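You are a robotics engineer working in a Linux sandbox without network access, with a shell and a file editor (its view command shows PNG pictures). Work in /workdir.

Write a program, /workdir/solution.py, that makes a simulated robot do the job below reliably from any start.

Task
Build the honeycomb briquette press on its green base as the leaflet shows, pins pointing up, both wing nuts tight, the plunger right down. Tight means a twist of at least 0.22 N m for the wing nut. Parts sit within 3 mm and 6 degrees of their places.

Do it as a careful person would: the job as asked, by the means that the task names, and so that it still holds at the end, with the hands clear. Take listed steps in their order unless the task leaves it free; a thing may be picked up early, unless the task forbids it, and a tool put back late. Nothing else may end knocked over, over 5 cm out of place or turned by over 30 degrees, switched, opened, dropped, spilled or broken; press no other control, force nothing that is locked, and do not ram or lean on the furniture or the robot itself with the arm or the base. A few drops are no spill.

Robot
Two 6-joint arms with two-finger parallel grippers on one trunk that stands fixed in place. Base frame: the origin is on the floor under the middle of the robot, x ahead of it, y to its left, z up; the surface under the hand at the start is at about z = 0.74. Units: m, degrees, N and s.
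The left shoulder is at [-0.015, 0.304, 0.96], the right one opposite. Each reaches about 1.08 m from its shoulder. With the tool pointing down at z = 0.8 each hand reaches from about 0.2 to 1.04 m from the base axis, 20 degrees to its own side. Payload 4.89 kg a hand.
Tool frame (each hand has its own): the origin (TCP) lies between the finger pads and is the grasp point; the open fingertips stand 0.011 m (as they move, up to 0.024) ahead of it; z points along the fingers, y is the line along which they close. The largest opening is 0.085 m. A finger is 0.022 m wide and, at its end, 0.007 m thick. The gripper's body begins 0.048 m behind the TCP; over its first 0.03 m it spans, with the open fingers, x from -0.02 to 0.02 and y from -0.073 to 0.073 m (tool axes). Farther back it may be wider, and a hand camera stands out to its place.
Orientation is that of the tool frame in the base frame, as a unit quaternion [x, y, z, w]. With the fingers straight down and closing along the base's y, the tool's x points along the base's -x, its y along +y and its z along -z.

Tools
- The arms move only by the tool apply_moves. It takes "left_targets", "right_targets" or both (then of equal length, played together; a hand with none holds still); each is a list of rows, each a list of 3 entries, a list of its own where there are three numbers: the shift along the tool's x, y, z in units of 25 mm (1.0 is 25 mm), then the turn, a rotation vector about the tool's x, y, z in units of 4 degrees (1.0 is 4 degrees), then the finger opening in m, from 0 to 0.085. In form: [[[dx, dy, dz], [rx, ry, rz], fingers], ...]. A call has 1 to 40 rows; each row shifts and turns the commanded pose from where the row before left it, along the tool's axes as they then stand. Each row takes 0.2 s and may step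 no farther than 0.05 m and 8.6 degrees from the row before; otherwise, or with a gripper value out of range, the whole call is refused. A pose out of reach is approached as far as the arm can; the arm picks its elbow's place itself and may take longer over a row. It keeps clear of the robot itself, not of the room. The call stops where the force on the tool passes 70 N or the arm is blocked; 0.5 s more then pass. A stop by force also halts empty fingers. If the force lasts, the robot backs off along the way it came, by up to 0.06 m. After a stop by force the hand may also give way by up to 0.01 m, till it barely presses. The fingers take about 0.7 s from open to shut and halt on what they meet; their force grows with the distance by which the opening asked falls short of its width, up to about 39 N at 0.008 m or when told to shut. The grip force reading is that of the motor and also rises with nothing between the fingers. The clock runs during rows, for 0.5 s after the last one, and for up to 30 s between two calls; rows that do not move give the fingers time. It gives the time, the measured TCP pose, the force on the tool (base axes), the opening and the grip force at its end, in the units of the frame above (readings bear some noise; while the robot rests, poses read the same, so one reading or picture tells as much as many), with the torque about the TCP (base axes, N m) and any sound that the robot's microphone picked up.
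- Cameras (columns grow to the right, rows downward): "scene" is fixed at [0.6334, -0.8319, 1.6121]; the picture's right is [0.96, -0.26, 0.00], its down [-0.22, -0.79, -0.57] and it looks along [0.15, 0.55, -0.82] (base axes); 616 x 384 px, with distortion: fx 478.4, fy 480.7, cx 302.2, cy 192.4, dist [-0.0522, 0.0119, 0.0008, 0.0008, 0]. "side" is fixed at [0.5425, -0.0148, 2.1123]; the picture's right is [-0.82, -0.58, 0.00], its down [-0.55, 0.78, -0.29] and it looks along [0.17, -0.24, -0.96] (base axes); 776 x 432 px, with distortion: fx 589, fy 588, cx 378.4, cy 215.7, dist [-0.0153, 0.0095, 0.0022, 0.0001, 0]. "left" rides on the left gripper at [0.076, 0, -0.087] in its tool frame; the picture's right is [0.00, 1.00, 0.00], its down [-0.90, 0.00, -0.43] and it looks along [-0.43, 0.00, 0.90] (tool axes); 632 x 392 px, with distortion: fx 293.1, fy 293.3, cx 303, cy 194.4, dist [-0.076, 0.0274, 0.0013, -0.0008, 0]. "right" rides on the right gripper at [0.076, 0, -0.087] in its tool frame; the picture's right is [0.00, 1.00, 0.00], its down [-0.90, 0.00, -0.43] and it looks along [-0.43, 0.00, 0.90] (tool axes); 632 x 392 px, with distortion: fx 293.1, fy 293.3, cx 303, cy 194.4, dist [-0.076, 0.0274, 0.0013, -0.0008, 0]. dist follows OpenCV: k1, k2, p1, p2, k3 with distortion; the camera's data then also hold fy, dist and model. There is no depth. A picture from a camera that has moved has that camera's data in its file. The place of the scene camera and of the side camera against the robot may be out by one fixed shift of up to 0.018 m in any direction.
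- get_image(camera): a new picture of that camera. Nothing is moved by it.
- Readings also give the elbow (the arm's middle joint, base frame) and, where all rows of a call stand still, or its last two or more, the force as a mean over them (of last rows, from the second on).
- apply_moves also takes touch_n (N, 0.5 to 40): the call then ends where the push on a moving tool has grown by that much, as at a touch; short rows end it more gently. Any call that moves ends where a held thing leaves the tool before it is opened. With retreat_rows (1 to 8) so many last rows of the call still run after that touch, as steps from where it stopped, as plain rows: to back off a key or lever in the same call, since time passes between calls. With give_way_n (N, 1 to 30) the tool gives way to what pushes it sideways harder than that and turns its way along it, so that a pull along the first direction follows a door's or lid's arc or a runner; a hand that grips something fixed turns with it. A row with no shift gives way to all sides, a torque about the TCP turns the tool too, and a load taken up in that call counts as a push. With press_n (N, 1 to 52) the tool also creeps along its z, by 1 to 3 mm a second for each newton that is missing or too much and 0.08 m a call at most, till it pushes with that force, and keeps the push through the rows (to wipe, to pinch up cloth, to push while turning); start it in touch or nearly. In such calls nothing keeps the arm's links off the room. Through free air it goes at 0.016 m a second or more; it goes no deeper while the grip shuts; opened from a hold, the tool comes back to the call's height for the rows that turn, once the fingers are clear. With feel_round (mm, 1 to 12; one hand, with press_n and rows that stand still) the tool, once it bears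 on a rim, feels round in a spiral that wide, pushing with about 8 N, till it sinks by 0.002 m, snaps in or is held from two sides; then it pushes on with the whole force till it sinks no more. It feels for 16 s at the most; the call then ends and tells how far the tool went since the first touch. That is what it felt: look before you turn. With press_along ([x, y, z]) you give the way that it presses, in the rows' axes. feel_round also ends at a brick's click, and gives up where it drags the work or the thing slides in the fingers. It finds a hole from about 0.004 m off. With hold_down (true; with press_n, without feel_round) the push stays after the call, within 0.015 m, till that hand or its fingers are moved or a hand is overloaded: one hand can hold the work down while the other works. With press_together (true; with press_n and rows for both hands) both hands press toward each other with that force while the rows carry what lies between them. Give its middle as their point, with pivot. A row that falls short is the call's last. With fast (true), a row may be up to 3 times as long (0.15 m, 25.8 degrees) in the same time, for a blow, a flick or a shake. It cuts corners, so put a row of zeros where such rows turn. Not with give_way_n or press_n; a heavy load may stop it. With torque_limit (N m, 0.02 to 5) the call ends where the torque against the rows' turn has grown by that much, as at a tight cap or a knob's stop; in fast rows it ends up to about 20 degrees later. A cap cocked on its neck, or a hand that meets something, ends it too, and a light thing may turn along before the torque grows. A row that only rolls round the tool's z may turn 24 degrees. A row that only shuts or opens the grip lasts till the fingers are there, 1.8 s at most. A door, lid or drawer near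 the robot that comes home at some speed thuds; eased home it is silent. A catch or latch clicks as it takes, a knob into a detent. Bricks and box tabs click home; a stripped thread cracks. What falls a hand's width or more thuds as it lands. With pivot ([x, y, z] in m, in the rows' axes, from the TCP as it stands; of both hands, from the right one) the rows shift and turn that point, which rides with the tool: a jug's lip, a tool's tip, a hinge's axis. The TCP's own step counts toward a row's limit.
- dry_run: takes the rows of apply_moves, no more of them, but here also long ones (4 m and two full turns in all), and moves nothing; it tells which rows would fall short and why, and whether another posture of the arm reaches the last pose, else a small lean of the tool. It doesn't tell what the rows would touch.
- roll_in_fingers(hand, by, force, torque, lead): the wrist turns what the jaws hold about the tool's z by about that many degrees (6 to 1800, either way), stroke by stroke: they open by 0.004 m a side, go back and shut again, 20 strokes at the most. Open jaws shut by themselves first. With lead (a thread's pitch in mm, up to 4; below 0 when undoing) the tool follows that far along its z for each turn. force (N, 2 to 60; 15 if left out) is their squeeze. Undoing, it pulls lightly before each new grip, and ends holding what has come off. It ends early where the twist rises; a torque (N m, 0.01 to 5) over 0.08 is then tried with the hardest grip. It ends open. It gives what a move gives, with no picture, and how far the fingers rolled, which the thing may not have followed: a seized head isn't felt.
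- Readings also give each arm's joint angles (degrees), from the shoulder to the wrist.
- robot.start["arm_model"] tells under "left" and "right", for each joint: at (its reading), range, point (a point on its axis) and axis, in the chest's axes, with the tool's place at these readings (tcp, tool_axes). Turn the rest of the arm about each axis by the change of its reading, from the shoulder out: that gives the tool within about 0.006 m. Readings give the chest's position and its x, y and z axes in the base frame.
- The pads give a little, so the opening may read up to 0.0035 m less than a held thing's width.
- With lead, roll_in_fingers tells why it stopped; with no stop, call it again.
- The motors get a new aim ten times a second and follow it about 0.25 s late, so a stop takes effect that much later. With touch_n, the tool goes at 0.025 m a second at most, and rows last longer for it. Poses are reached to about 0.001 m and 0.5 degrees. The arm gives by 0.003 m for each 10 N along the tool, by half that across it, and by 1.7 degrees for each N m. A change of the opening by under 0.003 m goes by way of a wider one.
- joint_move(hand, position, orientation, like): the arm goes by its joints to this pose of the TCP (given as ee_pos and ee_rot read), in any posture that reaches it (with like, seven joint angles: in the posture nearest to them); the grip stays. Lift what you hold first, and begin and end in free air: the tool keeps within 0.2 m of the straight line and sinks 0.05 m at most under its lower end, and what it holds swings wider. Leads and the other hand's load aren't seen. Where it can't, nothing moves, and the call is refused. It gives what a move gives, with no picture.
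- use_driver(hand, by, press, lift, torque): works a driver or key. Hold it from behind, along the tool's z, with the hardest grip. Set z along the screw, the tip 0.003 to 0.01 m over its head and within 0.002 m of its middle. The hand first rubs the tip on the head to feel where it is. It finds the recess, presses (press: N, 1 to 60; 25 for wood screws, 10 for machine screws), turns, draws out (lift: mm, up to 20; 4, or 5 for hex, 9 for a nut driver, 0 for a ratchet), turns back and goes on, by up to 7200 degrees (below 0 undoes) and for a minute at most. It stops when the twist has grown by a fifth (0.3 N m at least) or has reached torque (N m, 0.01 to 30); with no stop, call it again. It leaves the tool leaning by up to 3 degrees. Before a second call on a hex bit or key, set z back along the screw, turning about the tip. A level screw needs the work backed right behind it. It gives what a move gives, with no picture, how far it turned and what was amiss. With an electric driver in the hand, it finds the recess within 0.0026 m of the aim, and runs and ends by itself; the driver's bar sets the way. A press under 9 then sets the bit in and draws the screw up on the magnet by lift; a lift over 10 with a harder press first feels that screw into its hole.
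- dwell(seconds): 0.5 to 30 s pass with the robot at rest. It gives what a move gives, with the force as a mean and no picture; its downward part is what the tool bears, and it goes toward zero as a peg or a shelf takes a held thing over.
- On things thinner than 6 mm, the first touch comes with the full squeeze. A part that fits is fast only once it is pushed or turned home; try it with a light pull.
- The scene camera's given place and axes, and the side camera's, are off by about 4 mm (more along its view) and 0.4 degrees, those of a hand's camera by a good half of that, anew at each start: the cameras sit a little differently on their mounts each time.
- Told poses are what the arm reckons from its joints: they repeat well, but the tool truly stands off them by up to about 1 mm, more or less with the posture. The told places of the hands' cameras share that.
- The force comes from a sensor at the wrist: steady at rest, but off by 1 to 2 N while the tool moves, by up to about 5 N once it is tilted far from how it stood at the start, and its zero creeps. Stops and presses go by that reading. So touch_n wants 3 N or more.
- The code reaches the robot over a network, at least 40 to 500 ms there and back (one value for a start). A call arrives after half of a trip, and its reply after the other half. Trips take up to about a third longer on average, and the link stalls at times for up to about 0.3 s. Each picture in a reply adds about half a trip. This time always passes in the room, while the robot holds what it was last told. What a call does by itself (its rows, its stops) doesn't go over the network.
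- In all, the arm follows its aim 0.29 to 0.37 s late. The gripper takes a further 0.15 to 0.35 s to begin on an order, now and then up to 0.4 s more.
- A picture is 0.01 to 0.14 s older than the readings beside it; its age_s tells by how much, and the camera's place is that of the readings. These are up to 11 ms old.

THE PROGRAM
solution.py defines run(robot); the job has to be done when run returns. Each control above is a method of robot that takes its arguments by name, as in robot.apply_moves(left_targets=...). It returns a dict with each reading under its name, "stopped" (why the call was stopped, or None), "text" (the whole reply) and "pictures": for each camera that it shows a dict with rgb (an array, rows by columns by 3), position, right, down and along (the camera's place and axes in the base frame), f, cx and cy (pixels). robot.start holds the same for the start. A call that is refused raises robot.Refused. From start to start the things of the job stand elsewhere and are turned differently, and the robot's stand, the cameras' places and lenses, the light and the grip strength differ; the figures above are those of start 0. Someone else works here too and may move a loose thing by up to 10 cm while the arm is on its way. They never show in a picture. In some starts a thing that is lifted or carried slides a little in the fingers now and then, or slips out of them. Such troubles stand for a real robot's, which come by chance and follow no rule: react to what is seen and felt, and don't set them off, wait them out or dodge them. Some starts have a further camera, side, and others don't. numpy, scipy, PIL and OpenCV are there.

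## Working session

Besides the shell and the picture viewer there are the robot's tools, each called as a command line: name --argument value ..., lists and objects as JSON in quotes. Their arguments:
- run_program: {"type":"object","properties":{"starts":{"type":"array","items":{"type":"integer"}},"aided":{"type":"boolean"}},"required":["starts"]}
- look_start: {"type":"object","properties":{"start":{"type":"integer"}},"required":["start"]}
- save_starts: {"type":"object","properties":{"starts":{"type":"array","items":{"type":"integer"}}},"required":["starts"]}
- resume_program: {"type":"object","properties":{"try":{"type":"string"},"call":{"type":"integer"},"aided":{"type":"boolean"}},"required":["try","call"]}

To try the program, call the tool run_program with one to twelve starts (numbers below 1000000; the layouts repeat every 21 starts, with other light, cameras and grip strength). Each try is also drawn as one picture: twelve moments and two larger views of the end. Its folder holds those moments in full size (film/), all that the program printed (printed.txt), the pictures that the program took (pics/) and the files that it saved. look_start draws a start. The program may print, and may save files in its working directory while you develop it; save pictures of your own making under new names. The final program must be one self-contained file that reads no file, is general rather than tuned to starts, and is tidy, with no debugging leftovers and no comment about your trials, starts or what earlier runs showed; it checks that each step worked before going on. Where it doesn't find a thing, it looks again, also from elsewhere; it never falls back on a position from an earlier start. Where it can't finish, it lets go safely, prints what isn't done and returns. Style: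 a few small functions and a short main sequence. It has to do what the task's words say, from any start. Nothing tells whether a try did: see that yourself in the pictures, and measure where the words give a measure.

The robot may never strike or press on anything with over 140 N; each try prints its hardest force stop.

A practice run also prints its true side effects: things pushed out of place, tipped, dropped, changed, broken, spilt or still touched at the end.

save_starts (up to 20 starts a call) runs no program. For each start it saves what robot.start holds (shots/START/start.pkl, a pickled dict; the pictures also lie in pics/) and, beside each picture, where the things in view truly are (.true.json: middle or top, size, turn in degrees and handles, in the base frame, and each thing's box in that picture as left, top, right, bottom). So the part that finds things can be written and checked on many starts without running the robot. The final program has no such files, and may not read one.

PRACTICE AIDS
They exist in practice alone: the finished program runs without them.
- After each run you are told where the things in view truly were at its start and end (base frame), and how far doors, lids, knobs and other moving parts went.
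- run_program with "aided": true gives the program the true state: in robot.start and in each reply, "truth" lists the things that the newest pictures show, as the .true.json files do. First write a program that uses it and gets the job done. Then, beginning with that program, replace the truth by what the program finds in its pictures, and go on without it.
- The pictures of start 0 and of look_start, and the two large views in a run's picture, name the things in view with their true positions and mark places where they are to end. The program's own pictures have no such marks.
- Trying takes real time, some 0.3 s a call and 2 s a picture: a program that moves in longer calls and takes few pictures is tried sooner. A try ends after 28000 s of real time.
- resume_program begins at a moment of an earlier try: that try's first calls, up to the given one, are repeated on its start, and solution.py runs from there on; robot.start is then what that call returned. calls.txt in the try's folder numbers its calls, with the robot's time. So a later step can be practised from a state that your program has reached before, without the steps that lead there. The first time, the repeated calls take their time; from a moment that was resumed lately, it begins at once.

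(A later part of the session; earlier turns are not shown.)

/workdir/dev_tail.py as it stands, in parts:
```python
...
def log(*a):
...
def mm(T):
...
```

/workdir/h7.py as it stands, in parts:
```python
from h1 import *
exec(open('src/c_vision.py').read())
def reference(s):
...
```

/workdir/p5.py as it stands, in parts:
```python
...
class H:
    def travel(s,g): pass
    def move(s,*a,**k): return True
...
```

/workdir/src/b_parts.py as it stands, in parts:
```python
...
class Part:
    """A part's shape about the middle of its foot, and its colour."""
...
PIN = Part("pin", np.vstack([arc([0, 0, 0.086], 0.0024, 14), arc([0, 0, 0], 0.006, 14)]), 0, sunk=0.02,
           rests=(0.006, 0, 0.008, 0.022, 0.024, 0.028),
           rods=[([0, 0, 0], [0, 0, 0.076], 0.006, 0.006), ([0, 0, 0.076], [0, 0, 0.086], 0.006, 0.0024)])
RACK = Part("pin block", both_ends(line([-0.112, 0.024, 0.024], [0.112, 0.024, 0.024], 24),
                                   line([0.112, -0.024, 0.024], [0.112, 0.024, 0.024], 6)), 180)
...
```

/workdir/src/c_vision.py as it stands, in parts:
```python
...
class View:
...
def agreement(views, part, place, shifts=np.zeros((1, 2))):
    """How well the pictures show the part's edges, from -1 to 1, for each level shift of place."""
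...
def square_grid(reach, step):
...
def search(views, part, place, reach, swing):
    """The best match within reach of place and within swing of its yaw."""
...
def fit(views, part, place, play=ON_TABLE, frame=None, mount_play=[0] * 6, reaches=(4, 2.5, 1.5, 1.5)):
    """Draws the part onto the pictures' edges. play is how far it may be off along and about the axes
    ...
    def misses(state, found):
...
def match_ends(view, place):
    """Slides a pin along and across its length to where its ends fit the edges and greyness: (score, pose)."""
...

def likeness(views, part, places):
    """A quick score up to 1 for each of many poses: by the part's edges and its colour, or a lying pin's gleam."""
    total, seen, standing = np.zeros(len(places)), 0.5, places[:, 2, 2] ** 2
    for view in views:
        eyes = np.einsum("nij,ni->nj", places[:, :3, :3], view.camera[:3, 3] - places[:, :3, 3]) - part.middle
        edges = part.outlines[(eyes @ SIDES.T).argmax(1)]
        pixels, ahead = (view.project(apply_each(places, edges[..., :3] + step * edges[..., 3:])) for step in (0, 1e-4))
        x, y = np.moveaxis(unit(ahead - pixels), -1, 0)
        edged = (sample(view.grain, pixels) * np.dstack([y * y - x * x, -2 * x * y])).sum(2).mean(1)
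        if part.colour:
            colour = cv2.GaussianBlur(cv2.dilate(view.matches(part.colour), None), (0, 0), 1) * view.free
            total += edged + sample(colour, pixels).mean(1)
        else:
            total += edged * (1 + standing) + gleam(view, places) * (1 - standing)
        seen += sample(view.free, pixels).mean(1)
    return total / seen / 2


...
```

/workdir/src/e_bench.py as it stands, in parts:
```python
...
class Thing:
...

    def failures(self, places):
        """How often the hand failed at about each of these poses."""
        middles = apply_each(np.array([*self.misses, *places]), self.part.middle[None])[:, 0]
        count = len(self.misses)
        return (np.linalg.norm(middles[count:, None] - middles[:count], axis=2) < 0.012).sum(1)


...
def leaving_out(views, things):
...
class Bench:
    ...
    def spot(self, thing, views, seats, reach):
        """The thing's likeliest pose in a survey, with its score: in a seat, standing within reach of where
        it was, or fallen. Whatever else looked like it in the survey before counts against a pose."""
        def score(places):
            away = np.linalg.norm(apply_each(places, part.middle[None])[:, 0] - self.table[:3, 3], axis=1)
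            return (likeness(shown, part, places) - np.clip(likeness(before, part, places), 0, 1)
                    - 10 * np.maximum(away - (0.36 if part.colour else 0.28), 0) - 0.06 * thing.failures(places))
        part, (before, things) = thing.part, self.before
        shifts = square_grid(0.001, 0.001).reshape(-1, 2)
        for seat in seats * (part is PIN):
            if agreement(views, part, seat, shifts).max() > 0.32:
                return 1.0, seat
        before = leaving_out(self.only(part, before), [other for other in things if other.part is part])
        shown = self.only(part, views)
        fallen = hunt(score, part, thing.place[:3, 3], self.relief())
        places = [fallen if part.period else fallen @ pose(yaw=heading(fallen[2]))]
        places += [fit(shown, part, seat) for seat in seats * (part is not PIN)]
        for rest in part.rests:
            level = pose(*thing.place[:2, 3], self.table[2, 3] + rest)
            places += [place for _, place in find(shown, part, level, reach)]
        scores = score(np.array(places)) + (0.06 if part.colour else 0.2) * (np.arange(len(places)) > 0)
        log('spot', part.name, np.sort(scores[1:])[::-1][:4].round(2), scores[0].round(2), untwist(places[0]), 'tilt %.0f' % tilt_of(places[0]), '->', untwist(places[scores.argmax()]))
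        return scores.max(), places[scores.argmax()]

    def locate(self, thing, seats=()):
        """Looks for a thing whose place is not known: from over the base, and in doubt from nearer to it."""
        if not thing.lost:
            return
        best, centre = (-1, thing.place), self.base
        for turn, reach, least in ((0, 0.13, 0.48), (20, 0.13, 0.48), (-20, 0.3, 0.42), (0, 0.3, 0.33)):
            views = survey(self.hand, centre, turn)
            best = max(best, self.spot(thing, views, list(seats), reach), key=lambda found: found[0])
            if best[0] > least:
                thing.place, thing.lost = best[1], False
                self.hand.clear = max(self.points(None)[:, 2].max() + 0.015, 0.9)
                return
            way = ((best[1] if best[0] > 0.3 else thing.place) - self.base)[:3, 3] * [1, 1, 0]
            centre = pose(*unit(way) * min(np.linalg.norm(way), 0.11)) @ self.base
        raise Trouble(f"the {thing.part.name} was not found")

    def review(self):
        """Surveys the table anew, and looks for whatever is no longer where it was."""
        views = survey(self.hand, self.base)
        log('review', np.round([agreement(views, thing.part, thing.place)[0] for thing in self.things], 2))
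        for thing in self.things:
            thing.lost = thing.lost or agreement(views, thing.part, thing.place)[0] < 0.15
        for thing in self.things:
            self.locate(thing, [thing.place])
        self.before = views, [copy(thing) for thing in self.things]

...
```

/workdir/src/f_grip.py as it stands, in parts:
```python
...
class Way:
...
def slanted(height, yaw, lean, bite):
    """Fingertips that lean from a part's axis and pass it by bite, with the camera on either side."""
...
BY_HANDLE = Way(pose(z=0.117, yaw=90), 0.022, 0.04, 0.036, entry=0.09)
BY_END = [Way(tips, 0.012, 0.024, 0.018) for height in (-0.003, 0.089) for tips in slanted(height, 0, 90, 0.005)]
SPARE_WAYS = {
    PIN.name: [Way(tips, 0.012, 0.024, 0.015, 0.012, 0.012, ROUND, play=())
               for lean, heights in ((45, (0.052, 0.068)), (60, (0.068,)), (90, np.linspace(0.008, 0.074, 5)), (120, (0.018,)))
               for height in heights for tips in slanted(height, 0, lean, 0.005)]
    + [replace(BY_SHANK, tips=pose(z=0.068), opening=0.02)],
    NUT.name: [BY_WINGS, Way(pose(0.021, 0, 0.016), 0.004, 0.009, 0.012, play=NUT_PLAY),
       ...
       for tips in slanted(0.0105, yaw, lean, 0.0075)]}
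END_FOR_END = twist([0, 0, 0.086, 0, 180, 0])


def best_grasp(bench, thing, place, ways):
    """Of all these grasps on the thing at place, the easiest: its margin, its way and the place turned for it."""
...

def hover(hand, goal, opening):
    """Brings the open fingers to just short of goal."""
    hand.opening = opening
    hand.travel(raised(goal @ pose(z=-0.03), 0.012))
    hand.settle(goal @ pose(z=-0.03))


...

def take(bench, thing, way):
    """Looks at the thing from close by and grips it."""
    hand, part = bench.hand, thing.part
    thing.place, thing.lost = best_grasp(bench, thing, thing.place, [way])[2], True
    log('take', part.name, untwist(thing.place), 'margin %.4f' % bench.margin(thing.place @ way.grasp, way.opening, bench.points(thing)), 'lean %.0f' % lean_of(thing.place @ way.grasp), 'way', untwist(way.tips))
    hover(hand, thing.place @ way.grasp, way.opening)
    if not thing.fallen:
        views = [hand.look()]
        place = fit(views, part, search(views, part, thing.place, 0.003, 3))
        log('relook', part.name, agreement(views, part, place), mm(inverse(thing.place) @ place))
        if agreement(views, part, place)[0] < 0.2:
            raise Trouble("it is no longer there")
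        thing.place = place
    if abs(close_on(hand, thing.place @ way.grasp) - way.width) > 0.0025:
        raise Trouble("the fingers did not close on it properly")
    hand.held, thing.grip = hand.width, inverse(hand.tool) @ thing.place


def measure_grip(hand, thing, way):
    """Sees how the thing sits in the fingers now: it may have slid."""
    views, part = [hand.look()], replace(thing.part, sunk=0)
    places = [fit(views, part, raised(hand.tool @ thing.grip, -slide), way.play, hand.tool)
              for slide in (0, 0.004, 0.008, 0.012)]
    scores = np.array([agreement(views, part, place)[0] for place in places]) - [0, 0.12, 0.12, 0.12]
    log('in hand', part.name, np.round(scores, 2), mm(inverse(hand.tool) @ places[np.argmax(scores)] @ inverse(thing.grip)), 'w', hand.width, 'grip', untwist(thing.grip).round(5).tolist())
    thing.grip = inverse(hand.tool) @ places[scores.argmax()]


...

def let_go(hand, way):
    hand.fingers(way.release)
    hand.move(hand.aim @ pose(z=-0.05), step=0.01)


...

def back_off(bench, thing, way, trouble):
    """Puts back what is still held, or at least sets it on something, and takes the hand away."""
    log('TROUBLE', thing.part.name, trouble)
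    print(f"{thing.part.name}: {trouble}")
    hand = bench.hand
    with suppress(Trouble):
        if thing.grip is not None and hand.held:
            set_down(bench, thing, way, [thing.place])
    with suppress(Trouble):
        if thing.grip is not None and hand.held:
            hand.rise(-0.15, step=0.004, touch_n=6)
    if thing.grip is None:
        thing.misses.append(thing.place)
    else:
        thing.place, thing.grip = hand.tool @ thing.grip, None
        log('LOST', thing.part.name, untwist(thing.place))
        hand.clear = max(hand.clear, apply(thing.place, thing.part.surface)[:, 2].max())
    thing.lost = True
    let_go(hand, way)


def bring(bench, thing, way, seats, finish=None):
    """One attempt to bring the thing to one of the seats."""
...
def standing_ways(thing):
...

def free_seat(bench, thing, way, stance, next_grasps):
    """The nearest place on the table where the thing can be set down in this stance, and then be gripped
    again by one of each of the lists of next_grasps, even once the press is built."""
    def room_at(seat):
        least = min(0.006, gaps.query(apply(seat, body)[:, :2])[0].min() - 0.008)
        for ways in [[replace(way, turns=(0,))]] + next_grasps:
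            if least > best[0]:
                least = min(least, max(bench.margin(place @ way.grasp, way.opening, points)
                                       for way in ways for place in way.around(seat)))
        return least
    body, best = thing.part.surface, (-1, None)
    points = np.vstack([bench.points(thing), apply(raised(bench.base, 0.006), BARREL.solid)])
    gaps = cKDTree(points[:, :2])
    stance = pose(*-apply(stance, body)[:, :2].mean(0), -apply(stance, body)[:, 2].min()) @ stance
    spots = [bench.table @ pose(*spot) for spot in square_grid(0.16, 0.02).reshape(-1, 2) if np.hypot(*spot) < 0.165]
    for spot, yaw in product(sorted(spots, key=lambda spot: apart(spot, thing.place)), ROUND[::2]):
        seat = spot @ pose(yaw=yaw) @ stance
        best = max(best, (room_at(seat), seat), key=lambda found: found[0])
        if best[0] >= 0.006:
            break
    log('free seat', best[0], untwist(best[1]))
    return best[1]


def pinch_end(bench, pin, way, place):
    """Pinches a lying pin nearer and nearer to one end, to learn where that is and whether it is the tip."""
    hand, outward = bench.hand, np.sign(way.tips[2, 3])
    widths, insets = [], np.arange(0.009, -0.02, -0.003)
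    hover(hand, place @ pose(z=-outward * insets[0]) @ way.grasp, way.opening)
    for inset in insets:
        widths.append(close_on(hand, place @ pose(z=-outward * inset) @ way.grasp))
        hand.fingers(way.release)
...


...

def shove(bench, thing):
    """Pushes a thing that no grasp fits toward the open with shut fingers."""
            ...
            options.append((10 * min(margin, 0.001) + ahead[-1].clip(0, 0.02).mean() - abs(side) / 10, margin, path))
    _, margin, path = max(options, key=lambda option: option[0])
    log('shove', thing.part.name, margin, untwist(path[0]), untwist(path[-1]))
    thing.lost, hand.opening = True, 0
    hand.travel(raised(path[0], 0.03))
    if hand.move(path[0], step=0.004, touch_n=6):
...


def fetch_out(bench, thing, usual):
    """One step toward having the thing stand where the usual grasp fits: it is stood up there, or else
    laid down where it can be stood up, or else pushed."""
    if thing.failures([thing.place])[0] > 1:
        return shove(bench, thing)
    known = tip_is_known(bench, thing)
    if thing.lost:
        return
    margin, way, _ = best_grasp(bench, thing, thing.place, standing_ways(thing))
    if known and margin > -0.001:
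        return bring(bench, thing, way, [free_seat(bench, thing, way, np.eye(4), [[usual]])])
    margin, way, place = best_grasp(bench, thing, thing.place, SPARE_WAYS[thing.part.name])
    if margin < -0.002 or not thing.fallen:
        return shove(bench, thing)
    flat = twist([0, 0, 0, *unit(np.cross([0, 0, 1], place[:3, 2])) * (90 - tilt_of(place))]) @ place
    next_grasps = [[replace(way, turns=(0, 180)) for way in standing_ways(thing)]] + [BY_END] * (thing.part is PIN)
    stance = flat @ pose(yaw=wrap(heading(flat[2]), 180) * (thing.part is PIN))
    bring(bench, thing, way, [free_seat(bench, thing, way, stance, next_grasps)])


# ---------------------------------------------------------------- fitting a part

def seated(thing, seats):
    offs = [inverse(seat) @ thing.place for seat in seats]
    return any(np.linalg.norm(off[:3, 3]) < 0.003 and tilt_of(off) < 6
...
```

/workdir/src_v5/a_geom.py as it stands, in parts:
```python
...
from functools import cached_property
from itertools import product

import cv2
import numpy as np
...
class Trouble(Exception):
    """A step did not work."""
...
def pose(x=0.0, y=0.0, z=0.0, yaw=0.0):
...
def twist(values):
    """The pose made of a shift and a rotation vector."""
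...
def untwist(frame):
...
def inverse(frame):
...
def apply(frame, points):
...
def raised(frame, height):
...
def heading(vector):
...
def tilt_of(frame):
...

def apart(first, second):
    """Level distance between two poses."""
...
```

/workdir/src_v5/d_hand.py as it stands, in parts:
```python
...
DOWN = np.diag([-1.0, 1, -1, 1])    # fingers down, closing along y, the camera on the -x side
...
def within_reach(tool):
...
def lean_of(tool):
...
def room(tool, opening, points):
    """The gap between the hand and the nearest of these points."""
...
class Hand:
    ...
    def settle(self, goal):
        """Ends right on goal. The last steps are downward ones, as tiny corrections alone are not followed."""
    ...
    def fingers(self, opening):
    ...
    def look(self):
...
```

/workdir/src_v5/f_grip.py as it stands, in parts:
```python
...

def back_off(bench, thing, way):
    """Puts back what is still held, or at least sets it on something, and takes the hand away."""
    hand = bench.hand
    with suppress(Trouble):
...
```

```bash
cd /workdir && python3 - <<'E'
p='src/a_geom.py'; s=open(p).read()
s=s.replace("from itertools import product\n","from itertools import product\nfrom operator import itemgetter\n")
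s=s.replace('''def apart(first''','''def best_of(results):
    """Of results that begin with a score, the one with the highest."""
    return max(results, key=itemgetter(0))


def apart(first''')
open(p,'w').write(s)

p='src/b_parts.py'; s=open(p).read()
s=s.replace('''RACK = Part(''','''END_FOR_END = twist([0, 0, 0.086, 0, 180, 0])
RACK = Part(''')
open(p,'w').write(s)

p='src/c_vision.py'; s=open(p).read()
s=s.replace('''def likeness(views''','''def match_pin(view, place, swing=0):
    """The best match for a pin that points the way of place, and how much better it is than the other way."""
    middle = pose(*apply(place, [0, 0, 0.043]))
    turned = [middle @ pose(yaw=turn) @ inverse(middle) @ place for turn in range(-swing, swing + 1, 2)]
    ahead, back = (best_of(match_ends(view, guess @ way) for guess in turned) for way in (np.eye(4), END_FOR_END))
    return *best_of([ahead, (back[0], back[1] @ END_FOR_END)]), ahead[0] - back[0]


def match_hole(views, seat):
    """The best match for a pin that stands in a hole, however it leans there."""
    leans = [twist([0, 0, 0.007, *lean, 0]) @ pose(z=-0.007) for lean in square_grid(4.5, 1.5).reshape(-1, 2)]
    return best_of((agreement(views, PIN, seat @ lean)[0], seat @ lean) for lean in leans if tilt_of(lean) < 5.5)


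def likeness(views''')
open(p,'w').write(s)

p='src/e_bench.py'; s=open(p).read()
a=s.index("        shifts = square_grid(0.001, 0.001)"); b=s.index("        before = leaving_out(self.only")
s=s[:a]+'''        for seat in seats * (part is PIN):
            match, place = match_hole(views, seat)
            if match > 0.31:
                return 1.0, place
'''+s[b:]
s=s.replace("best = max(best, self.spot(thing, views, list(seats), reach), key=lambda found: found[0])","best = best_of([best, self.spot(thing, views, list(seats), reach)])")
s=s.replace("(0.36 if part.colour else 0.28)","(0.36 if part.colour else 0.25)")
s=s.replace("thing.lost = thing.lost or agreement(views, thing.part, thing.place)[0] < 0.15","thing.lost |= agreement(views, thing.part, thing.place)[0] < (0.29 if thing.part is PIN else 0.15)")
open(p,'w').write(s)

p='src/f_grip.py'; s=open(p).read()
s=s.replace("END_FOR_END = twist([0, 0, 0.086, 0, 180, 0])\n","")
a=s.index("BY_END = "); b=s.index("SPARE_WAYS = {"); s=s[:a]+s[b:]
s=s.replace('''               for lean, heights in ((45, (0.052, 0.068)), (60, (0.068,)), (90, np.linspace(0.008, 0.074, 5)), (120, (0.018,)))
               for height in heights for tips in slanted(height, 0, lean, 0.005)]''','''               for lean, height in [(45, 0.052), (45, 0.068), (60, 0.068), (120, 0.018), (135, 0.018),
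                                    *product([90], np.linspace(0.008, 0.07, 5))]
               for tips in slanted(height, 0, lean, 0.005)]''')
a=s.index("def hover("); b=s.index("def measure_grip(")
s=s[:a]+'''def take(bench, thing, way):
    """Looks at the thing from close by, goes to it by touch and grips it."""
    hand, part = bench.hand, thing.part
    thing.place = best_grasp(bench, thing, thing.place, [way])[2]
    log('take', part.name, untwist(thing.place), 'margin %.4f' % bench.margin(thing.place @ way.grasp, way.opening, bench.points(thing)), 'lean %.0f' % lean_of(thing.place @ way.grasp), 'way', untwist(way.tips))
    hand.opening, near = way.opening, thing.place @ way.grasp @ pose(z=-0.03)
    hand.travel(raised(near, 0.012))
    hand.settle(near)
    if not thing.fallen:
        views = [hand.look()]
        place = fit(views, part, search(views, part, thing.place, 0.003, 3))
        log('relook', part.name, agreement(views, part, place), mm(inverse(thing.place) @ place))
        if agreement(views, part, place)[0] < 0.2:
            raise Trouble("it is no longer there")
        thing.place = place
    goal = thing.place @ way.grasp
    if not hand.move(goal, step=0.004, touch_n=8) and np.linalg.norm((goal - hand.tool)[:3, 3]) > 0.004:
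        raise Trouble("the fingers met something")
    hand.fingers(0)
    if abs(hand.width - way.width) > 0.0025:
        raise Trouble("the fingers did not close on it properly")
    hand.held, thing.grip = hand.width, inverse(hand.tool) @ thing.place


'''+s[b:]
# fold back_off's report into bring again
s=s.replace('''def back_off(bench, thing, way, trouble):
    """Puts back what is still held, or at least sets it on something, and takes the hand away."""
    log('TROUBLE', thing.part.name, trouble)
    print(f"{thing.part.name}: {trouble}")
''','''def back_off(bench, thing, way):
    """Puts back what is still held, or at least sets it on something, and takes the hand away."""
''')
s=s.replace('''        thing.misses.append(thing.place)
    else:''','''        thing.give_up_place()
    else:''')
s=s.replace('''        thing.place, thing.grip = hand.tool @ thing.grip, None
        log('LOST\'''','''        thing.place, thing.grip, thing.lost = hand.tool @ thing.grip, None, True
        log('LOST\'''').replace('''    thing.lost = True
    let_go(hand, way)''','''    let_go(hand, way)''')
s=s.replace('''        back_off(bench, thing, way, trouble)
        return False''','''        log('TROUBLE', thing.part.name, trouble)
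        print(f"{thing.part.name}: {trouble}")
        back_off(bench, thing, way)
        return False''')
s=s.replace('''def free_seat(bench, thing, way, stance, next_grasps):
    """The nearest place on the table where the thing can be set down in this stance, and then be gripped
    again by one of each of the lists of next_grasps, even once the press is built."""''','''def free_seat(bench, thing, way, stance, next_ways):
    """The nearest place on the table where the thing can be set down in this stance, and then be gripped
    again in one of the next ways, even with the barrel on the base."""''')
s=s.replace("for ways in [[replace(way, turns=(0,))]] + next_grasps:","for ways in ([replace(way, turns=(0,))], next_ways):")
s=s.replace("best = max(best, (room_at(seat), seat), key=lambda found: found[0])","best = best_of([best, (room_at(seat), seat)])")
a=s.index("def pinch_end("); b=s.index("def shove(")
s=s[:a]+'''def look_down(bench, end):
    """A picture from right above the end of a lying pin, as near as there is room."""
    points = bench.points(None)
    for height, turn in product(np.arange(0.04, 0.2, 0.015), (0, -90, 90)):
        tool = within_reach(pose(*end[:3, 3], heading(end[:3, 2]) + turn) @ pose(0.066, 0, height) @ DOWN)
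        if bench.margin(tool, 0.06, points) > -1e-4 and room(tool, 0.06, points) > 0.008:
            break
    bench.hand.opening = 0.06
    bench.hand.travel(tool)
    return bench.hand.look()


def sight_pin(bench, pin):
    """Looks down on both ends of a lying pin to correct its pose; tells whether it is plain which is the tip."""
    scores, lead = [], 0
    for end in (END_FOR_END, np.eye(4)):
        score, place, better = match_pin(look_down(bench, pin.place @ end), pin.place, 6)
        log('sight %.2f %+.3f' % (score, better), mm(inverse(pin.place) @ place))
        scores, lead = scores + [score], lead + better
        if score > 0.25:
            pin.place = place
    if max(scores) < 0.13:
        pin.give_up_place()
    if lead < 0:
        pin.place = pin.place @ END_FOR_END
    return abs(lead) > 0.05 and min(scores) > 0.25


'''+s[b:]
s=s.replace('''    _, margin, path = max(options, key=lambda option: option[0])
''','''    _, margin, path = best_of(options)
''').replace('''    thing.lost, hand.opening = True, 0
    hand.travel(raised(path[0], 0.03))''','''    thing.give_up_place()
    if margin < -0.005:
        return
    hand.opening = 0
    hand.travel(raised(path[0], 0.03))''')
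a=s.index("def fetch_out("); b=s.index("# ---------------------------------------------------------------- fitting a part")
s=s[:a]+'''def fetch_out(bench, thing, usual):
    """One step toward having the thing stand where the usual grasp fits: it is stood up there, or else
    laid down where it can be stood up, or else pushed."""
    sure = sight_pin(bench, thing) if thing.part is PIN and 50 < tilt_of(thing.place) < 130 else True
    if thing.lost:
        return
    if thing.failures([thing.place])[0] % 3 == 2:
        return shove(bench, thing)
    margin, way, _ = best_grasp(bench, thing, thing.place, standing_ways(thing))
    if margin > -0.001:
        stands = bring(bench, thing, way, [free_seat(bench, thing, way, np.eye(4), [usual])])
        if stands and not sure and match_pin(bench.hand.look(), thing.place)[2] < -0.01:
            thing.place = thing.place @ END_FOR_END
        return
    margin, way, stance = best_grasp(bench, thing, thing.place, SPARE_WAYS[thing.part.name])
    if margin < -0.002 or not thing.fallen:
        return shove(bench, thing)
    if thing.part is PIN:
        stance = min((twist([0, 0, 0, 0, lean, 0]) for lean in (90, -90)), key=lambda at: lean_of(at @ way.grasp))
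    next_ways = [replace(standing, turns=(0, 180)) for standing in standing_ways(thing)]
    bring(bench, thing, way, [free_seat(bench, thing, way, stance, next_ways)])


'''+s[b:]
open(p,'w').write(s)

p='src/e_bench.py'; s=open(p).read()
s=s.replace('''    def failures(self''','''    def give_up_place(self):
        """Notes that the hand could not take the thing where it was thought to be."""
        self.lost = True
        self.misses.append(self.place)

    def failures(self''')
s=s.replace('''        if not thing.lost:
            return
        best, centre''','''        if not thing.lost:
            return
        if len(thing.misses) > 11:
            raise Trouble(f"the {thing.part.name} cannot be picked up")
        best, centre''')
open(p,'w').write(s)
E
./mk.sh
```

```text
(no output)
```

run_program --starts '[20,21,22,23,24,25,26,27]'

```text
start 20: the program ran to its end; ended at 903 s after 397 calls; force stops 0; side effects: none; picture: runs/020_start20/film.png
truly, at the start (base frame, m): lifting plate middle [0.874, -0.163, 0.757], turned -38.0 degrees; core pin middle [0.769, -0.21, 0.789], turned -146.0 degrees; core pin middle [0.743, -0.228, 0.789], turned -146.0 degrees; core pin middle [0.716, -0.247, 0.789], turned -146.0 degrees; core pin middle [0.69, -0.265, 0.789], turned -146.0 degrees; core pin middle [0.663, -0.283, 0.789], turned -146.0 degrees; core pin middle [0.637, -0.301, 0.789], turned -146.0 degrees; core pin middle [0.611, -0.319, 0.789], turned -146.0 degrees; red press barrel middle [0.589, -0.456, 0.775], turned -56.0 degrees; yellow filling collar middle [1.011, -0.337, 0.757], turned -118.0 degrees; black plunger middle [0.815, -0.583, 0.811], turned -40.0 degrees; wing nut middle [0.926, -0.421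, 0.752], turned 176.0 degrees; wing nut middle [0.879, -0.494, 0.752], turned 153.0 degrees; red geared roller middle [0.409, -0.523, 0.769], turned -45.0 degrees; white geared roller middle [0.472, -0.57, 0.769], turned 135.0 degrees; yellow guard plate middle [0.545, -0.608, 0.781], turned -135.0 degrees
truly, at the end (base frame, m): lifting plate middle [0.813, -0.375, 0.765], turned 45.0 degrees; core pin middle [0.793, -0.394, 0.791], turned 104.0 degrees; core pin middle [0.82, -0.401, 0.791], turned 104.0 degrees; core pin middle [0.84, -0.382, 0.791], turned 165.0 degrees; core pin middle [0.833, -0.354, 0.791], turned 104.0 degrees; core pin middle [0.813, -0.374, 0.791], turned -15.0 degrees; core pin middle [0.806, -0.347, 0.791], turned -14.0 degrees; core pin middle [0.786, -0.367, 0.791], turned 0.0 degrees; red press barrel middle [0.813, -0.375, 0.803], turned 45.0 degrees; yellow filling collar middle [0.812, -0.375, 0.845], turned 117.0 degrees; black plunger middle [0.812, -0.374, 0.839], turned 45.0 degrees; wing nut middle [0.876, -0.312, 0.785], turned -165.0 degrees; wing nut middle [0.751, -0.437, 0.785], turned -170.0 degrees; pin block middle [0.69, -0.265, 0.752], turned -146.0 degrees; press leaflet middle [0.994, -0.643, 0.873], turned -136.0 degrees; plate rest middle [0.874, -0.163, 0.747], turned -128.0 degrees

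start 21: the program ran to its end; ended at 894 s after 389 calls; force stops 0; side effects: none; picture: runs/020_start21/film.png
truly, at the start (base frame, m): lifting plate middle [0.904, -0.194, 0.757], turned -49.0 degrees; core pin middle [0.737, -0.202, 0.789], turned -121.0 degrees; core pin middle [0.72, -0.23, 0.789], turned -121.0 degrees; core pin middle [0.704, -0.258, 0.789], turned -121.0 degrees; core pin middle [0.688, -0.285, 0.789], turned -121.0 degrees; core pin middle [0.672, -0.313, 0.789], turned -121.0 degrees; core pin middle [0.655, -0.34, 0.789], turned -121.0 degrees; core pin middle [0.639, -0.368, 0.789], turned -121.0 degrees; red press barrel middle [0.568, -0.453, 0.775], turned -41.0 degrees; yellow filling collar middle [1.022, -0.346, 0.757], turned -137.0 degrees; black plunger middle [0.756, -0.549, 0.811], turned -155.0 degrees; wing nut middle [0.887, -0.553, 0.752], turned -119.0 degrees; wing nut middle [0.832, -0.473, 0.752], turned -66.0 degrees; yellow guard plate middle [0.545, -0.608, 0.781], turned -135.0 degrees; yellow guard plate middle [0.58, -0.643, 0.781], turned -135.0 degrees; white geared roller middle [0.472, -0.57, 0.769], turned 135.0 degrees
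truly, at the end (base frame, m): lifting plate middle [0.814, -0.375, 0.765], turned 45.0 degrees; core pin middle [0.786, -0.367, 0.791], turned 57.0 degrees; core pin middle [0.794, -0.394, 0.791], turned 103.0 degrees; core pin middle [0.833, -0.355, 0.791], turned 102.0 degrees; core pin middle [0.84, -0.382, 0.791], turned 163.0 degrees; core pin middle [0.821, -0.401, 0.791], turned 104.0 degrees; core pin middle [0.814, -0.375, 0.791], turned -15.0 degrees; core pin middle [0.806, -0.348, 0.791], turned 14.0 degrees; red press barrel middle [0.814, -0.375, 0.803], turned 45.0 degrees; yellow filling collar middle [0.813, -0.374, 0.845], turned 120.0 degrees; black plunger middle [0.813, -0.375, 0.839], turned -135.0 degrees; wing nut middle [0.751, -0.437, 0.785], turned 7.0 degrees; wing nut middle [0.876, -0.312, 0.785], turned 12.0 degrees; pin block middle [0.688, -0.285, 0.752], turned -121.0 degrees; plate rest middle [0.904, -0.194, 0.747], turned -139.0 degrees; press leaflet middle [1.063, -0.581, 0.873], turned -133.0 degrees

start 22: the program ran to its end; ended at 2088 s after 712 calls; force stops 0; side effects: none; picture: runs/020_start22/film.png
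truly, at the start (base frame, m): lifting plate middle [0.929, -0.121, 0.757], turned -45.0 degrees; core pin middle [0.8, -0.166, 0.789], turned -141.0 degrees; core pin middle [0.776, -0.186, 0.789], turned -141.0 degrees; core pin middle [0.751, -0.206, 0.789], turned -141.0 degrees; core pin middle [0.726, -0.226, 0.789], turned -141.0 degrees; core pin middle [0.701, -0.246, 0.789], turned -141.0 degrees; core pin middle [0.676, -0.266, 0.789], turned -141.0 degrees; core pin middle [0.651, -0.286, 0.789], turned -141.0 degrees; red press barrel middle [0.625, -0.407, 0.775], turned -42.0 degrees; yellow filling collar middle [1.072, -0.266, 0.757], turned 135.0 degrees; black plunger middle [0.801, -0.549, 0.811], turned 152.0 degrees; wing nut middle [0.891, -0.409, 0.752], turned -60.0 degrees; wing nut middle [0.949, -0.333, 0.752], turned -143.0 degrees; red geared roller middle [0.445, -0.488, 0.769], turned -45.0 degrees; white geared roller middle [0.507, -0.535, 0.769], turned 135.0 degrees; yellow guard plate middle [0.58, -0.573, 0.781], turned -135.0 degrees
truly, at the end (base frame, m): lifting plate middle [0.849, -0.34, 0.765], turned -135.0 degrees; core pin middle [0.848, -0.339, 0.791], turned 105.0 degrees; core pin middle [0.869, -0.32, 0.791], turned 104.0 degrees; core pin middle [0.875, -0.347, 0.791], turned 165.0 degrees; core pin middle [0.856, -0.366, 0.791], turned 105.0 degrees; core pin middle [0.829, -0.359, 0.791], turned -14.0 degrees; core pin middle [0.841, -0.312, 0.791], turned -14.0 degrees; core pin middle [0.822, -0.332, 0.791], turned 1.0 degrees; red press barrel middle [0.848, -0.339, 0.803], turned 45.0 degrees; yellow filling collar middle [0.848, -0.339, 0.845], turned 31.0 degrees; black plunger middle [0.848, -0.34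, 0.839], turned -135.0 degrees; wing nut middle [0.786, -0.401, 0.785], turned 14.0 degrees; wing nut middle [0.911, -0.277, 0.785], turned -173.0 degrees; pin block middle [0.726, -0.226, 0.752], turned -141.0 degrees; press leaflet middle [1.032, -0.585, 0.873], turned -133.0 degrees; plate rest middle [0.929, -0.121, 0.747], turned -135.0 degrees
wing nut: the nut binds before it is down
wing nut: it slipped out of the fingers
wing nut: it is no longer there
wing nut: it is no longer there
wing nut: it is no longer there
wing nut: it is no longer there
wing nut: the fingers met something

start 23: the program ran to its end; ended at 1464 s after 548 calls; force stops 0; side effects: none; picture: runs/020_start23/film.png
truly, at the start (base frame, m): lifting plate middle [0.872, -0.166, 0.757], turned -48.0 degrees; core pin middle [0.724, -0.183, 0.789], turned -102.0 degrees; core pin middle [0.717, -0.214, 0.789], turned -102.0 degrees; core pin middle [0.711, -0.246, 0.789], turned -102.0 degrees; core pin middle [0.704, -0.277, 0.789], turned -102.0 degrees; core pin middle [0.697, -0.308, 0.789], turned -102.0 degrees; core pin middle [0.69, -0.34, 0.789], turned -102.0 degrees; core pin middle [0.683, -0.371, 0.789], turned -102.0 degrees; red press barrel middle [0.607, -0.458, 0.775], turned -50.0 degrees; yellow filling collar middle [1.015, -0.328, 0.757], turned 43.0 degrees; black plunger middle [0.712, -0.594, 0.811], turned 133.0 degrees; wing nut middle [0.89, -0.43, 0.752], turned -132.0 degrees; wing nut middle [0.937, -0.442, 0.752], turned -107.0 degrees; yellow guard plate middle [0.545, -0.608, 0.781], turned -135.0 degrees; yellow guard plate middle [0.58, -0.643, 0.781], turned -135.0 degrees; white geared roller middle [0.472, -0.57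, 0.769], turned 135.0 degrees
truly, at the end (base frame, m): lifting plate middle [0.814, -0.375, 0.765], turned 45.0 degrees; core pin middle [0.786, -0.367, 0.791], turned 128.0 degrees; core pin middle [0.806, -0.348, 0.791], turned 166.0 degrees; core pin middle [0.814, -0.375, 0.791], turned 165.0 degrees; core pin middle [0.793, -0.395, 0.791], turned 164.0 degrees; core pin middle [0.833, -0.355, 0.791], turned 105.0 degrees; core pin middle [0.84, -0.382, 0.791], turned 166.0 degrees; core pin middle [0.82, -0.402, 0.791], turned -31.0 degrees; red press barrel middle [0.814, -0.375, 0.803], turned 45.0 degrees; yellow filling collar middle [0.814, -0.376, 0.845], turned -53.0 degrees; black plunger middle [0.813, -0.375, 0.839], turned -136.0 degrees; wing nut middle [0.876, -0.312, 0.785], turned -176.0 degrees; wing nut middle [0.751, -0.437, 0.785], turned 12.0 degrees; pin block middle [0.704, -0.277, 0.752], turned -102.0 degrees; press leaflet middle [1.035, -0.615, 0.873], turned -137.0 degrees; plate rest middle [0.872, -0.166, 0.747], turned -138.0 degrees
collar: the fingers met something
collar: the fingers met something
collar: the fingers did not close on it properly
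collar: the fingers did not close on it properly
collar: the fingers did not close on it properly

start 24: the program ran to its end; ended at 1724 s after 640 calls; force stops 0; side effects: none; picture: runs/020_start24/film.png
truly, at the start (base frame, m): lifting plate middle [0.889, -0.197, 0.757], turned -44.0 degrees; core pin middle [0.742, -0.182, 0.789], turned -129.0 degrees; core pin middle [0.722, -0.207, 0.789], turned -129.0 degrees; core pin middle [0.702, -0.232, 0.789], turned -129.0 degrees; core pin middle [0.681, -0.257, 0.789], turned -129.0 degrees; core pin middle [0.661, -0.282, 0.789], turned -129.0 degrees; core pin middle [0.641, -0.307, 0.789], turned -129.0 degrees; core pin middle [0.621, -0.331, 0.789], turned -129.0 degrees; red press barrel middle [0.628, -0.49, 0.775], turned -57.0 degrees; yellow filling collar middle [1.019, -0.331, 0.757], turned -134.0 degrees; black plunger middle [0.793, -0.61, 0.811], turned 23.0 degrees; wing nut middle [0.899, -0.498, 0.752], turned -18.0 degrees; wing nut middle [0.883, -0.427, 0.752], turned -127.0 degrees; yellow guard plate middle [0.545, -0.608, 0.781], turned -135.0 degrees; white geared roller middle [0.472, -0.57, 0.769], turned 135.0 degrees; yellow guard plate middle [0.58, -0.643, 0.781], turned -135.0 degrees
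truly, at the end (base frame, m): lifting plate middle [0.813, -0.375, 0.765], turned 45.0 degrees; core pin middle [0.786, -0.368, 0.791], turned 60.0 degrees; core pin middle [0.813, -0.375, 0.791], turned 165.0 degrees; core pin middle [0.833, -0.355, 0.791], turned 105.0 degrees; core pin middle [0.84, -0.382, 0.791], turned 165.0 degrees; core pin middle [0.821, -0.402, 0.791], turned 105.0 degrees; core pin middle [0.793, -0.394, 0.791], turned -15.0 degrees; core pin middle [0.806, -0.347, 0.791], turned 89.0 degrees; red press barrel middle [0.813, -0.375, 0.803], turned 45.0 degrees; yellow filling collar middle [0.813, -0.374, 0.845], turned 130.0 degrees; black plunger middle [0.812, -0.375, 0.839], turned 45.0 degrees; wing nut middle [0.751, -0.437, 0.785], turned 11.0 degrees; wing nut middle [0.876, -0.312, 0.785], turned 13.0 degrees; pin block middle [0.682, -0.257, 0.752], turned -129.0 degrees; plate rest middle [0.889, -0.197, 0.747], turned -134.0 degrees; press leaflet middle [1.046, -0.607, 0.873], turned -135.0 degrees
wing nut: the nut binds before it is down
wing nut: it slipped out of the fingers
wing nut: it is no longer there
collar: the fingers met something
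collar: the fingers met something
collar: the fingers did not close on it properly
collar: the fingers did not close on it properly
collar: the fingers did not close on it properly

start 25: the program ran to its end; ended at 958 s after 374 calls; force stops 0; side effects: none; picture: runs/020_start25/film.png
truly, at the start (base frame, m): lifting plate middle [0.887, -0.198, 0.757], turned -40.0 degrees; core pin middle [0.767, -0.219, 0.789], turned -138.0 degrees; core pin middle [0.743, -0.24, 0.789], turned -138.0 degrees; core pin middle [0.72, -0.262, 0.789], turned -138.0 degrees; core pin middle [0.696, -0.283, 0.789], turned -138.0 degrees; core pin middle [0.672, -0.304, 0.789], turned -138.0 degrees; core pin middle [0.648, -0.326, 0.789], turned -138.0 degrees; core pin middle [0.624, -0.347, 0.789], turned -138.0 degrees; red press barrel middle [0.602, -0.477, 0.775], turned -48.0 degrees; yellow filling collar middle [1.014, -0.342, 0.757], turned 46.0 degrees; black plunger middle [0.785, -0.557, 0.811], turned -138.0 degrees; wing nut middle [0.932, -0.445, 0.752], turned -22.0 degrees; wing nut middle [0.863, -0.487, 0.752], turned -68.0 degrees; yellow guard plate middle [0.545, -0.608, 0.781], turned -135.0 degrees; white geared roller middle [0.472, -0.57, 0.769], turned 135.0 degrees; yellow guard plate middle [0.58, -0.643, 0.781], turned -135.0 degrees
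truly, at the end (base frame, m): lifting plate middle [0.813, -0.375, 0.765], turned 45.0 degrees; core pin middle [0.793, -0.394, 0.791], turned 44.0 degrees; core pin middle [0.833, -0.354, 0.791], turned 103.0 degrees; core pin middle [0.84, -0.382, 0.791], turned 165.0 degrees; core pin middle [0.821, -0.401, 0.791], turned 104.0 degrees; core pin middle [0.813, -0.375, 0.791], turned -15.0 degrees; core pin middle [0.806, -0.348, 0.791], turned -15.0 degrees; core pin middle [0.786, -0.367, 0.791], turned 15.0 degrees; red press barrel middle [0.813, -0.375, 0.803], turned 45.0 degrees; yellow filling collar middle [0.812, -0.374, 0.845], turned -59.0 degrees; black plunger middle [0.814, -0.375, 0.839], turned -135.0 degrees; wing nut middle [0.876, -0.312, 0.785], turned 16.0 degrees; wing nut middle [0.751, -0.437, 0.785], turned 13.0 degrees; pin block middle [0.696, -0.283, 0.752], turned -138.0 degrees; plate rest middle [0.887, -0.198, 0.747], turned -130.0 degrees; press leaflet middle [1.026, -0.616, 0.873], turned -136.0 degrees

start 26: the program ran to its end; ended at 1001 s after 435 calls; force stops 0; side effects: none; picture: runs/020_start26/film.png
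truly, at the start (base frame, m): lifting plate middle [0.935, -0.146, 0.757], turned -46.0 degrees; core pin middle [0.768, -0.128, 0.789], turned -134.0 degrees; core pin middle [0.746, -0.151, 0.789], turned -134.0 degrees; core pin middle [0.724, -0.174, 0.789], turned -134.0 degrees; core pin middle [0.701, -0.197, 0.789], turned -134.0 degrees; core pin middle [0.679, -0.219, 0.789], turned -134.0 degrees; core pin middle [0.656, -0.242, 0.789], turned -134.0 degrees; core pin middle [0.634, -0.265, 0.789], turned -134.0 degrees; red press barrel middle [0.659, -0.425, 0.775], turned -48.0 degrees; yellow filling collar middle [1.07, -0.286, 0.757], turned -135.0 degrees; black plunger middle [0.831, -0.53, 0.811], turned -55.0 degrees; wing nut middle [0.931, -0.501, 0.752], turned 41.0 degrees; wing nut middle [0.922, -0.363, 0.752], turned 11.0 degrees; red geared roller middle [0.445, -0.488, 0.769], turned -45.0 degrees; white geared roller middle [0.507, -0.535, 0.769], turned 135.0 degrees; roller cradle middle [0.476, -0.511, 0.746], turned -135.0 degrees
truly, at the end (base frame, m): lifting plate middle [0.848, -0.339, 0.765], turned -135.0 degrees; core pin middle [0.841, -0.312, 0.791], turned 104.0 degrees; core pin middle [0.829, -0.358, 0.791], turned 163.0 degrees; core pin middle [0.856, -0.367, 0.791], turned 106.0 degrees; core pin middle [0.876, -0.346, 0.791], turned 167.0 degrees; core pin middle [0.869, -0.319, 0.791], turned -73.0 degrees; core pin middle [0.848, -0.339, 0.791], turned -13.0 degrees; core pin middle [0.821, -0.332, 0.791], turned 16.0 degrees; red press barrel middle [0.849, -0.339, 0.803], turned 45.0 degrees; yellow filling collar middle [0.849, -0.339, 0.845], turned 122.0 degrees; black plunger middle [0.849, -0.338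, 0.839], turned 45.0 degrees; wing nut middle [0.786, -0.401, 0.785], turned -168.0 degrees; wing nut middle [0.911, -0.277, 0.785], turned -162.0 degrees; pin block middle [0.701, -0.197, 0.752], turned -134.0 degrees; press leaflet middle [1.025, -0.611, 0.873], turned -134.0 degrees; plate rest middle [0.935, -0.146, 0.747], turned -136.0 degrees
plunger: it is no longer there

start 27: the program ran to its end; ended at 1016 s after 395 calls; force stops 0; side effects: none; picture: runs/020_start27/film.png
truly, at the start (base frame, m): lifting plate middle [0.85, -0.158, 0.757], turned -43.0 degrees; core pin middle [0.724, -0.184, 0.789], turned -137.0 degrees; core pin middle [0.7, -0.206, 0.789], turned -137.0 degrees; core pin middle [0.677, -0.227, 0.789], turned -137.0 degrees; core pin middle [0.654, -0.249, 0.789], turned -137.0 degrees; core pin middle [0.63, -0.271, 0.789], turned -137.0 degrees; core pin middle [0.607, -0.293, 0.789], turned -137.0 degrees; core pin middle [0.584, -0.315, 0.789], turned -137.0 degrees; red press barrel middle [0.596, -0.472, 0.775], turned -42.0 degrees; yellow filling collar middle [0.992, -0.339, 0.757], turned 130.0 degrees; black plunger middle [0.782, -0.618, 0.811], turned -100.0 degrees; wing nut middle [0.918, -0.436, 0.752], turned -168.0 degrees; wing nut middle [0.843, -0.494, 0.752], turned 28.0 degrees; white geared roller middle [0.472, -0.57, 0.769], turned 135.0 degrees; yellow guard plate middle [0.545, -0.608, 0.781], turned -135.0 degrees; red geared roller middle [0.409, -0.523, 0.769], turned -45.0 degrees
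truly, at the end (base frame, m): lifting plate middle [0.813, -0.375, 0.765], turned 45.0 degrees; core pin middle [0.793, -0.394, 0.791], turned 45.0 degrees; core pin middle [0.833, -0.354, 0.791], turned 107.0 degrees; core pin middle [0.84, -0.382, 0.791], turned 167.0 degrees; core pin middle [0.821, -0.402, 0.791], turned -73.0 degrees; core pin middle [0.813, -0.375, 0.791], turned -13.0 degrees; core pin middle [0.806, -0.347, 0.791], turned -14.0 degrees; core pin middle [0.786, -0.367, 0.791], turned 15.0 degrees; red press barrel middle [0.813, -0.374, 0.803], turned 45.0 degrees; yellow filling collar middle [0.813, -0.373, 0.845], turned 3.0 degrees; black plunger middle [0.812, -0.375, 0.839], turned -135.0 degrees; wing nut middle [0.876, -0.312, 0.785], turned 179.0 degrees; wing nut middle [0.751, -0.437, 0.785], turned -173.0 degrees; pin block middle [0.654, -0.249, 0.752], turned -137.0 degrees; press leaflet middle [1.046, -0.607, 0.873], turned -135.0 degrees; plate rest middle [0.85, -0.158, 0.747], turned -133.0 degrees
```

```bash
cd /workdir; ls; ls runs | tail -20; wc -l src/*.py; cp -r src src_v6; cat lg.sh mk.sh
```

```text
__pycache__
base0.npy
bases.pkl
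cal0.npy
dev_tail.py
h1.py
h2.py
h3.py
h4.py
h5.py
h6.py
h7.py
hunt_2.pkl
hunt_8.pkl
lay.pkl
lay.py
lg.sh
lib0.py
m1.py
m2.py
m3.py
m4.py
m5.py
mk.sh
mont.py
o1.txt
o2.txt
off.py
p0.py
p1.py
p2.py
p3.py
p4.py
p5.py
pics
pins_true.pkl
r1.py
r10.py
r11.py
r12.py
r13.py
r14.py
r15.py
r16.py
r17.py
r18.py
r19.py
r2.py
r20.py
r3.py
r4.py
r5.py
r6.py
r7.py
r8.py
r9.py
runs
shots
show.py
solution.py
src
src_v1
src_v2
src_v3
src_v4
src_v5
start0
sv.py
t1.py
t10.py
t11.py
t12.py
t2.py
t3.py
t4.py
t5.py
t6.py
t7.py
t8.py
t9.py
truth.py
v
vis0.py
x1.py
x2.py
x3.py
x4.py
x5.py
x5a.py
x6.py
zoom.py
017_start13
017_start2
017_start3
018_start13
018_start2
018_start3
018_start4
019_start13
019_start17
019_start3
019_start6
019_start9
020_start20
020_start21
020_start22
020_start23
020_start24
020_start25
020_start26
020_start27
   92 src/a_geom.py
  132 src/b_parts.py
  311 src/c_vision.py
  124 src/d_hand.py
  221 src/e_bench.py
  334 src/f_grip.py
  147 src/g_job.py
 1361 total
#!/bin/bash
# lg.sh run from-pattern count : log without calls, picture numbers folded in
awk '/^  #[0-9]+ picture/{p=$1;next} /^  #/{next} {print p, $0}' runs/$1/log.txt | sed -n "/$2/,\$p" | grep -v -E '^#[0-9]+ (route)' | sed -E 's/ +/ /g; s/\[ /[/g; s/([0-9]\.[0-9]{3})[0-9]+/\1/g; s/([0-9]{2}\.)[0-9]{3}/\1/g' | cut -c1-${4:-190} | head -${3:-40}
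#!/bin/bash
# mk.sh [extra files] : development build
cd /workdir; cat src/*.py "$@" dev_tail.py > solution.py; python3 -m py_compile solution.py
```

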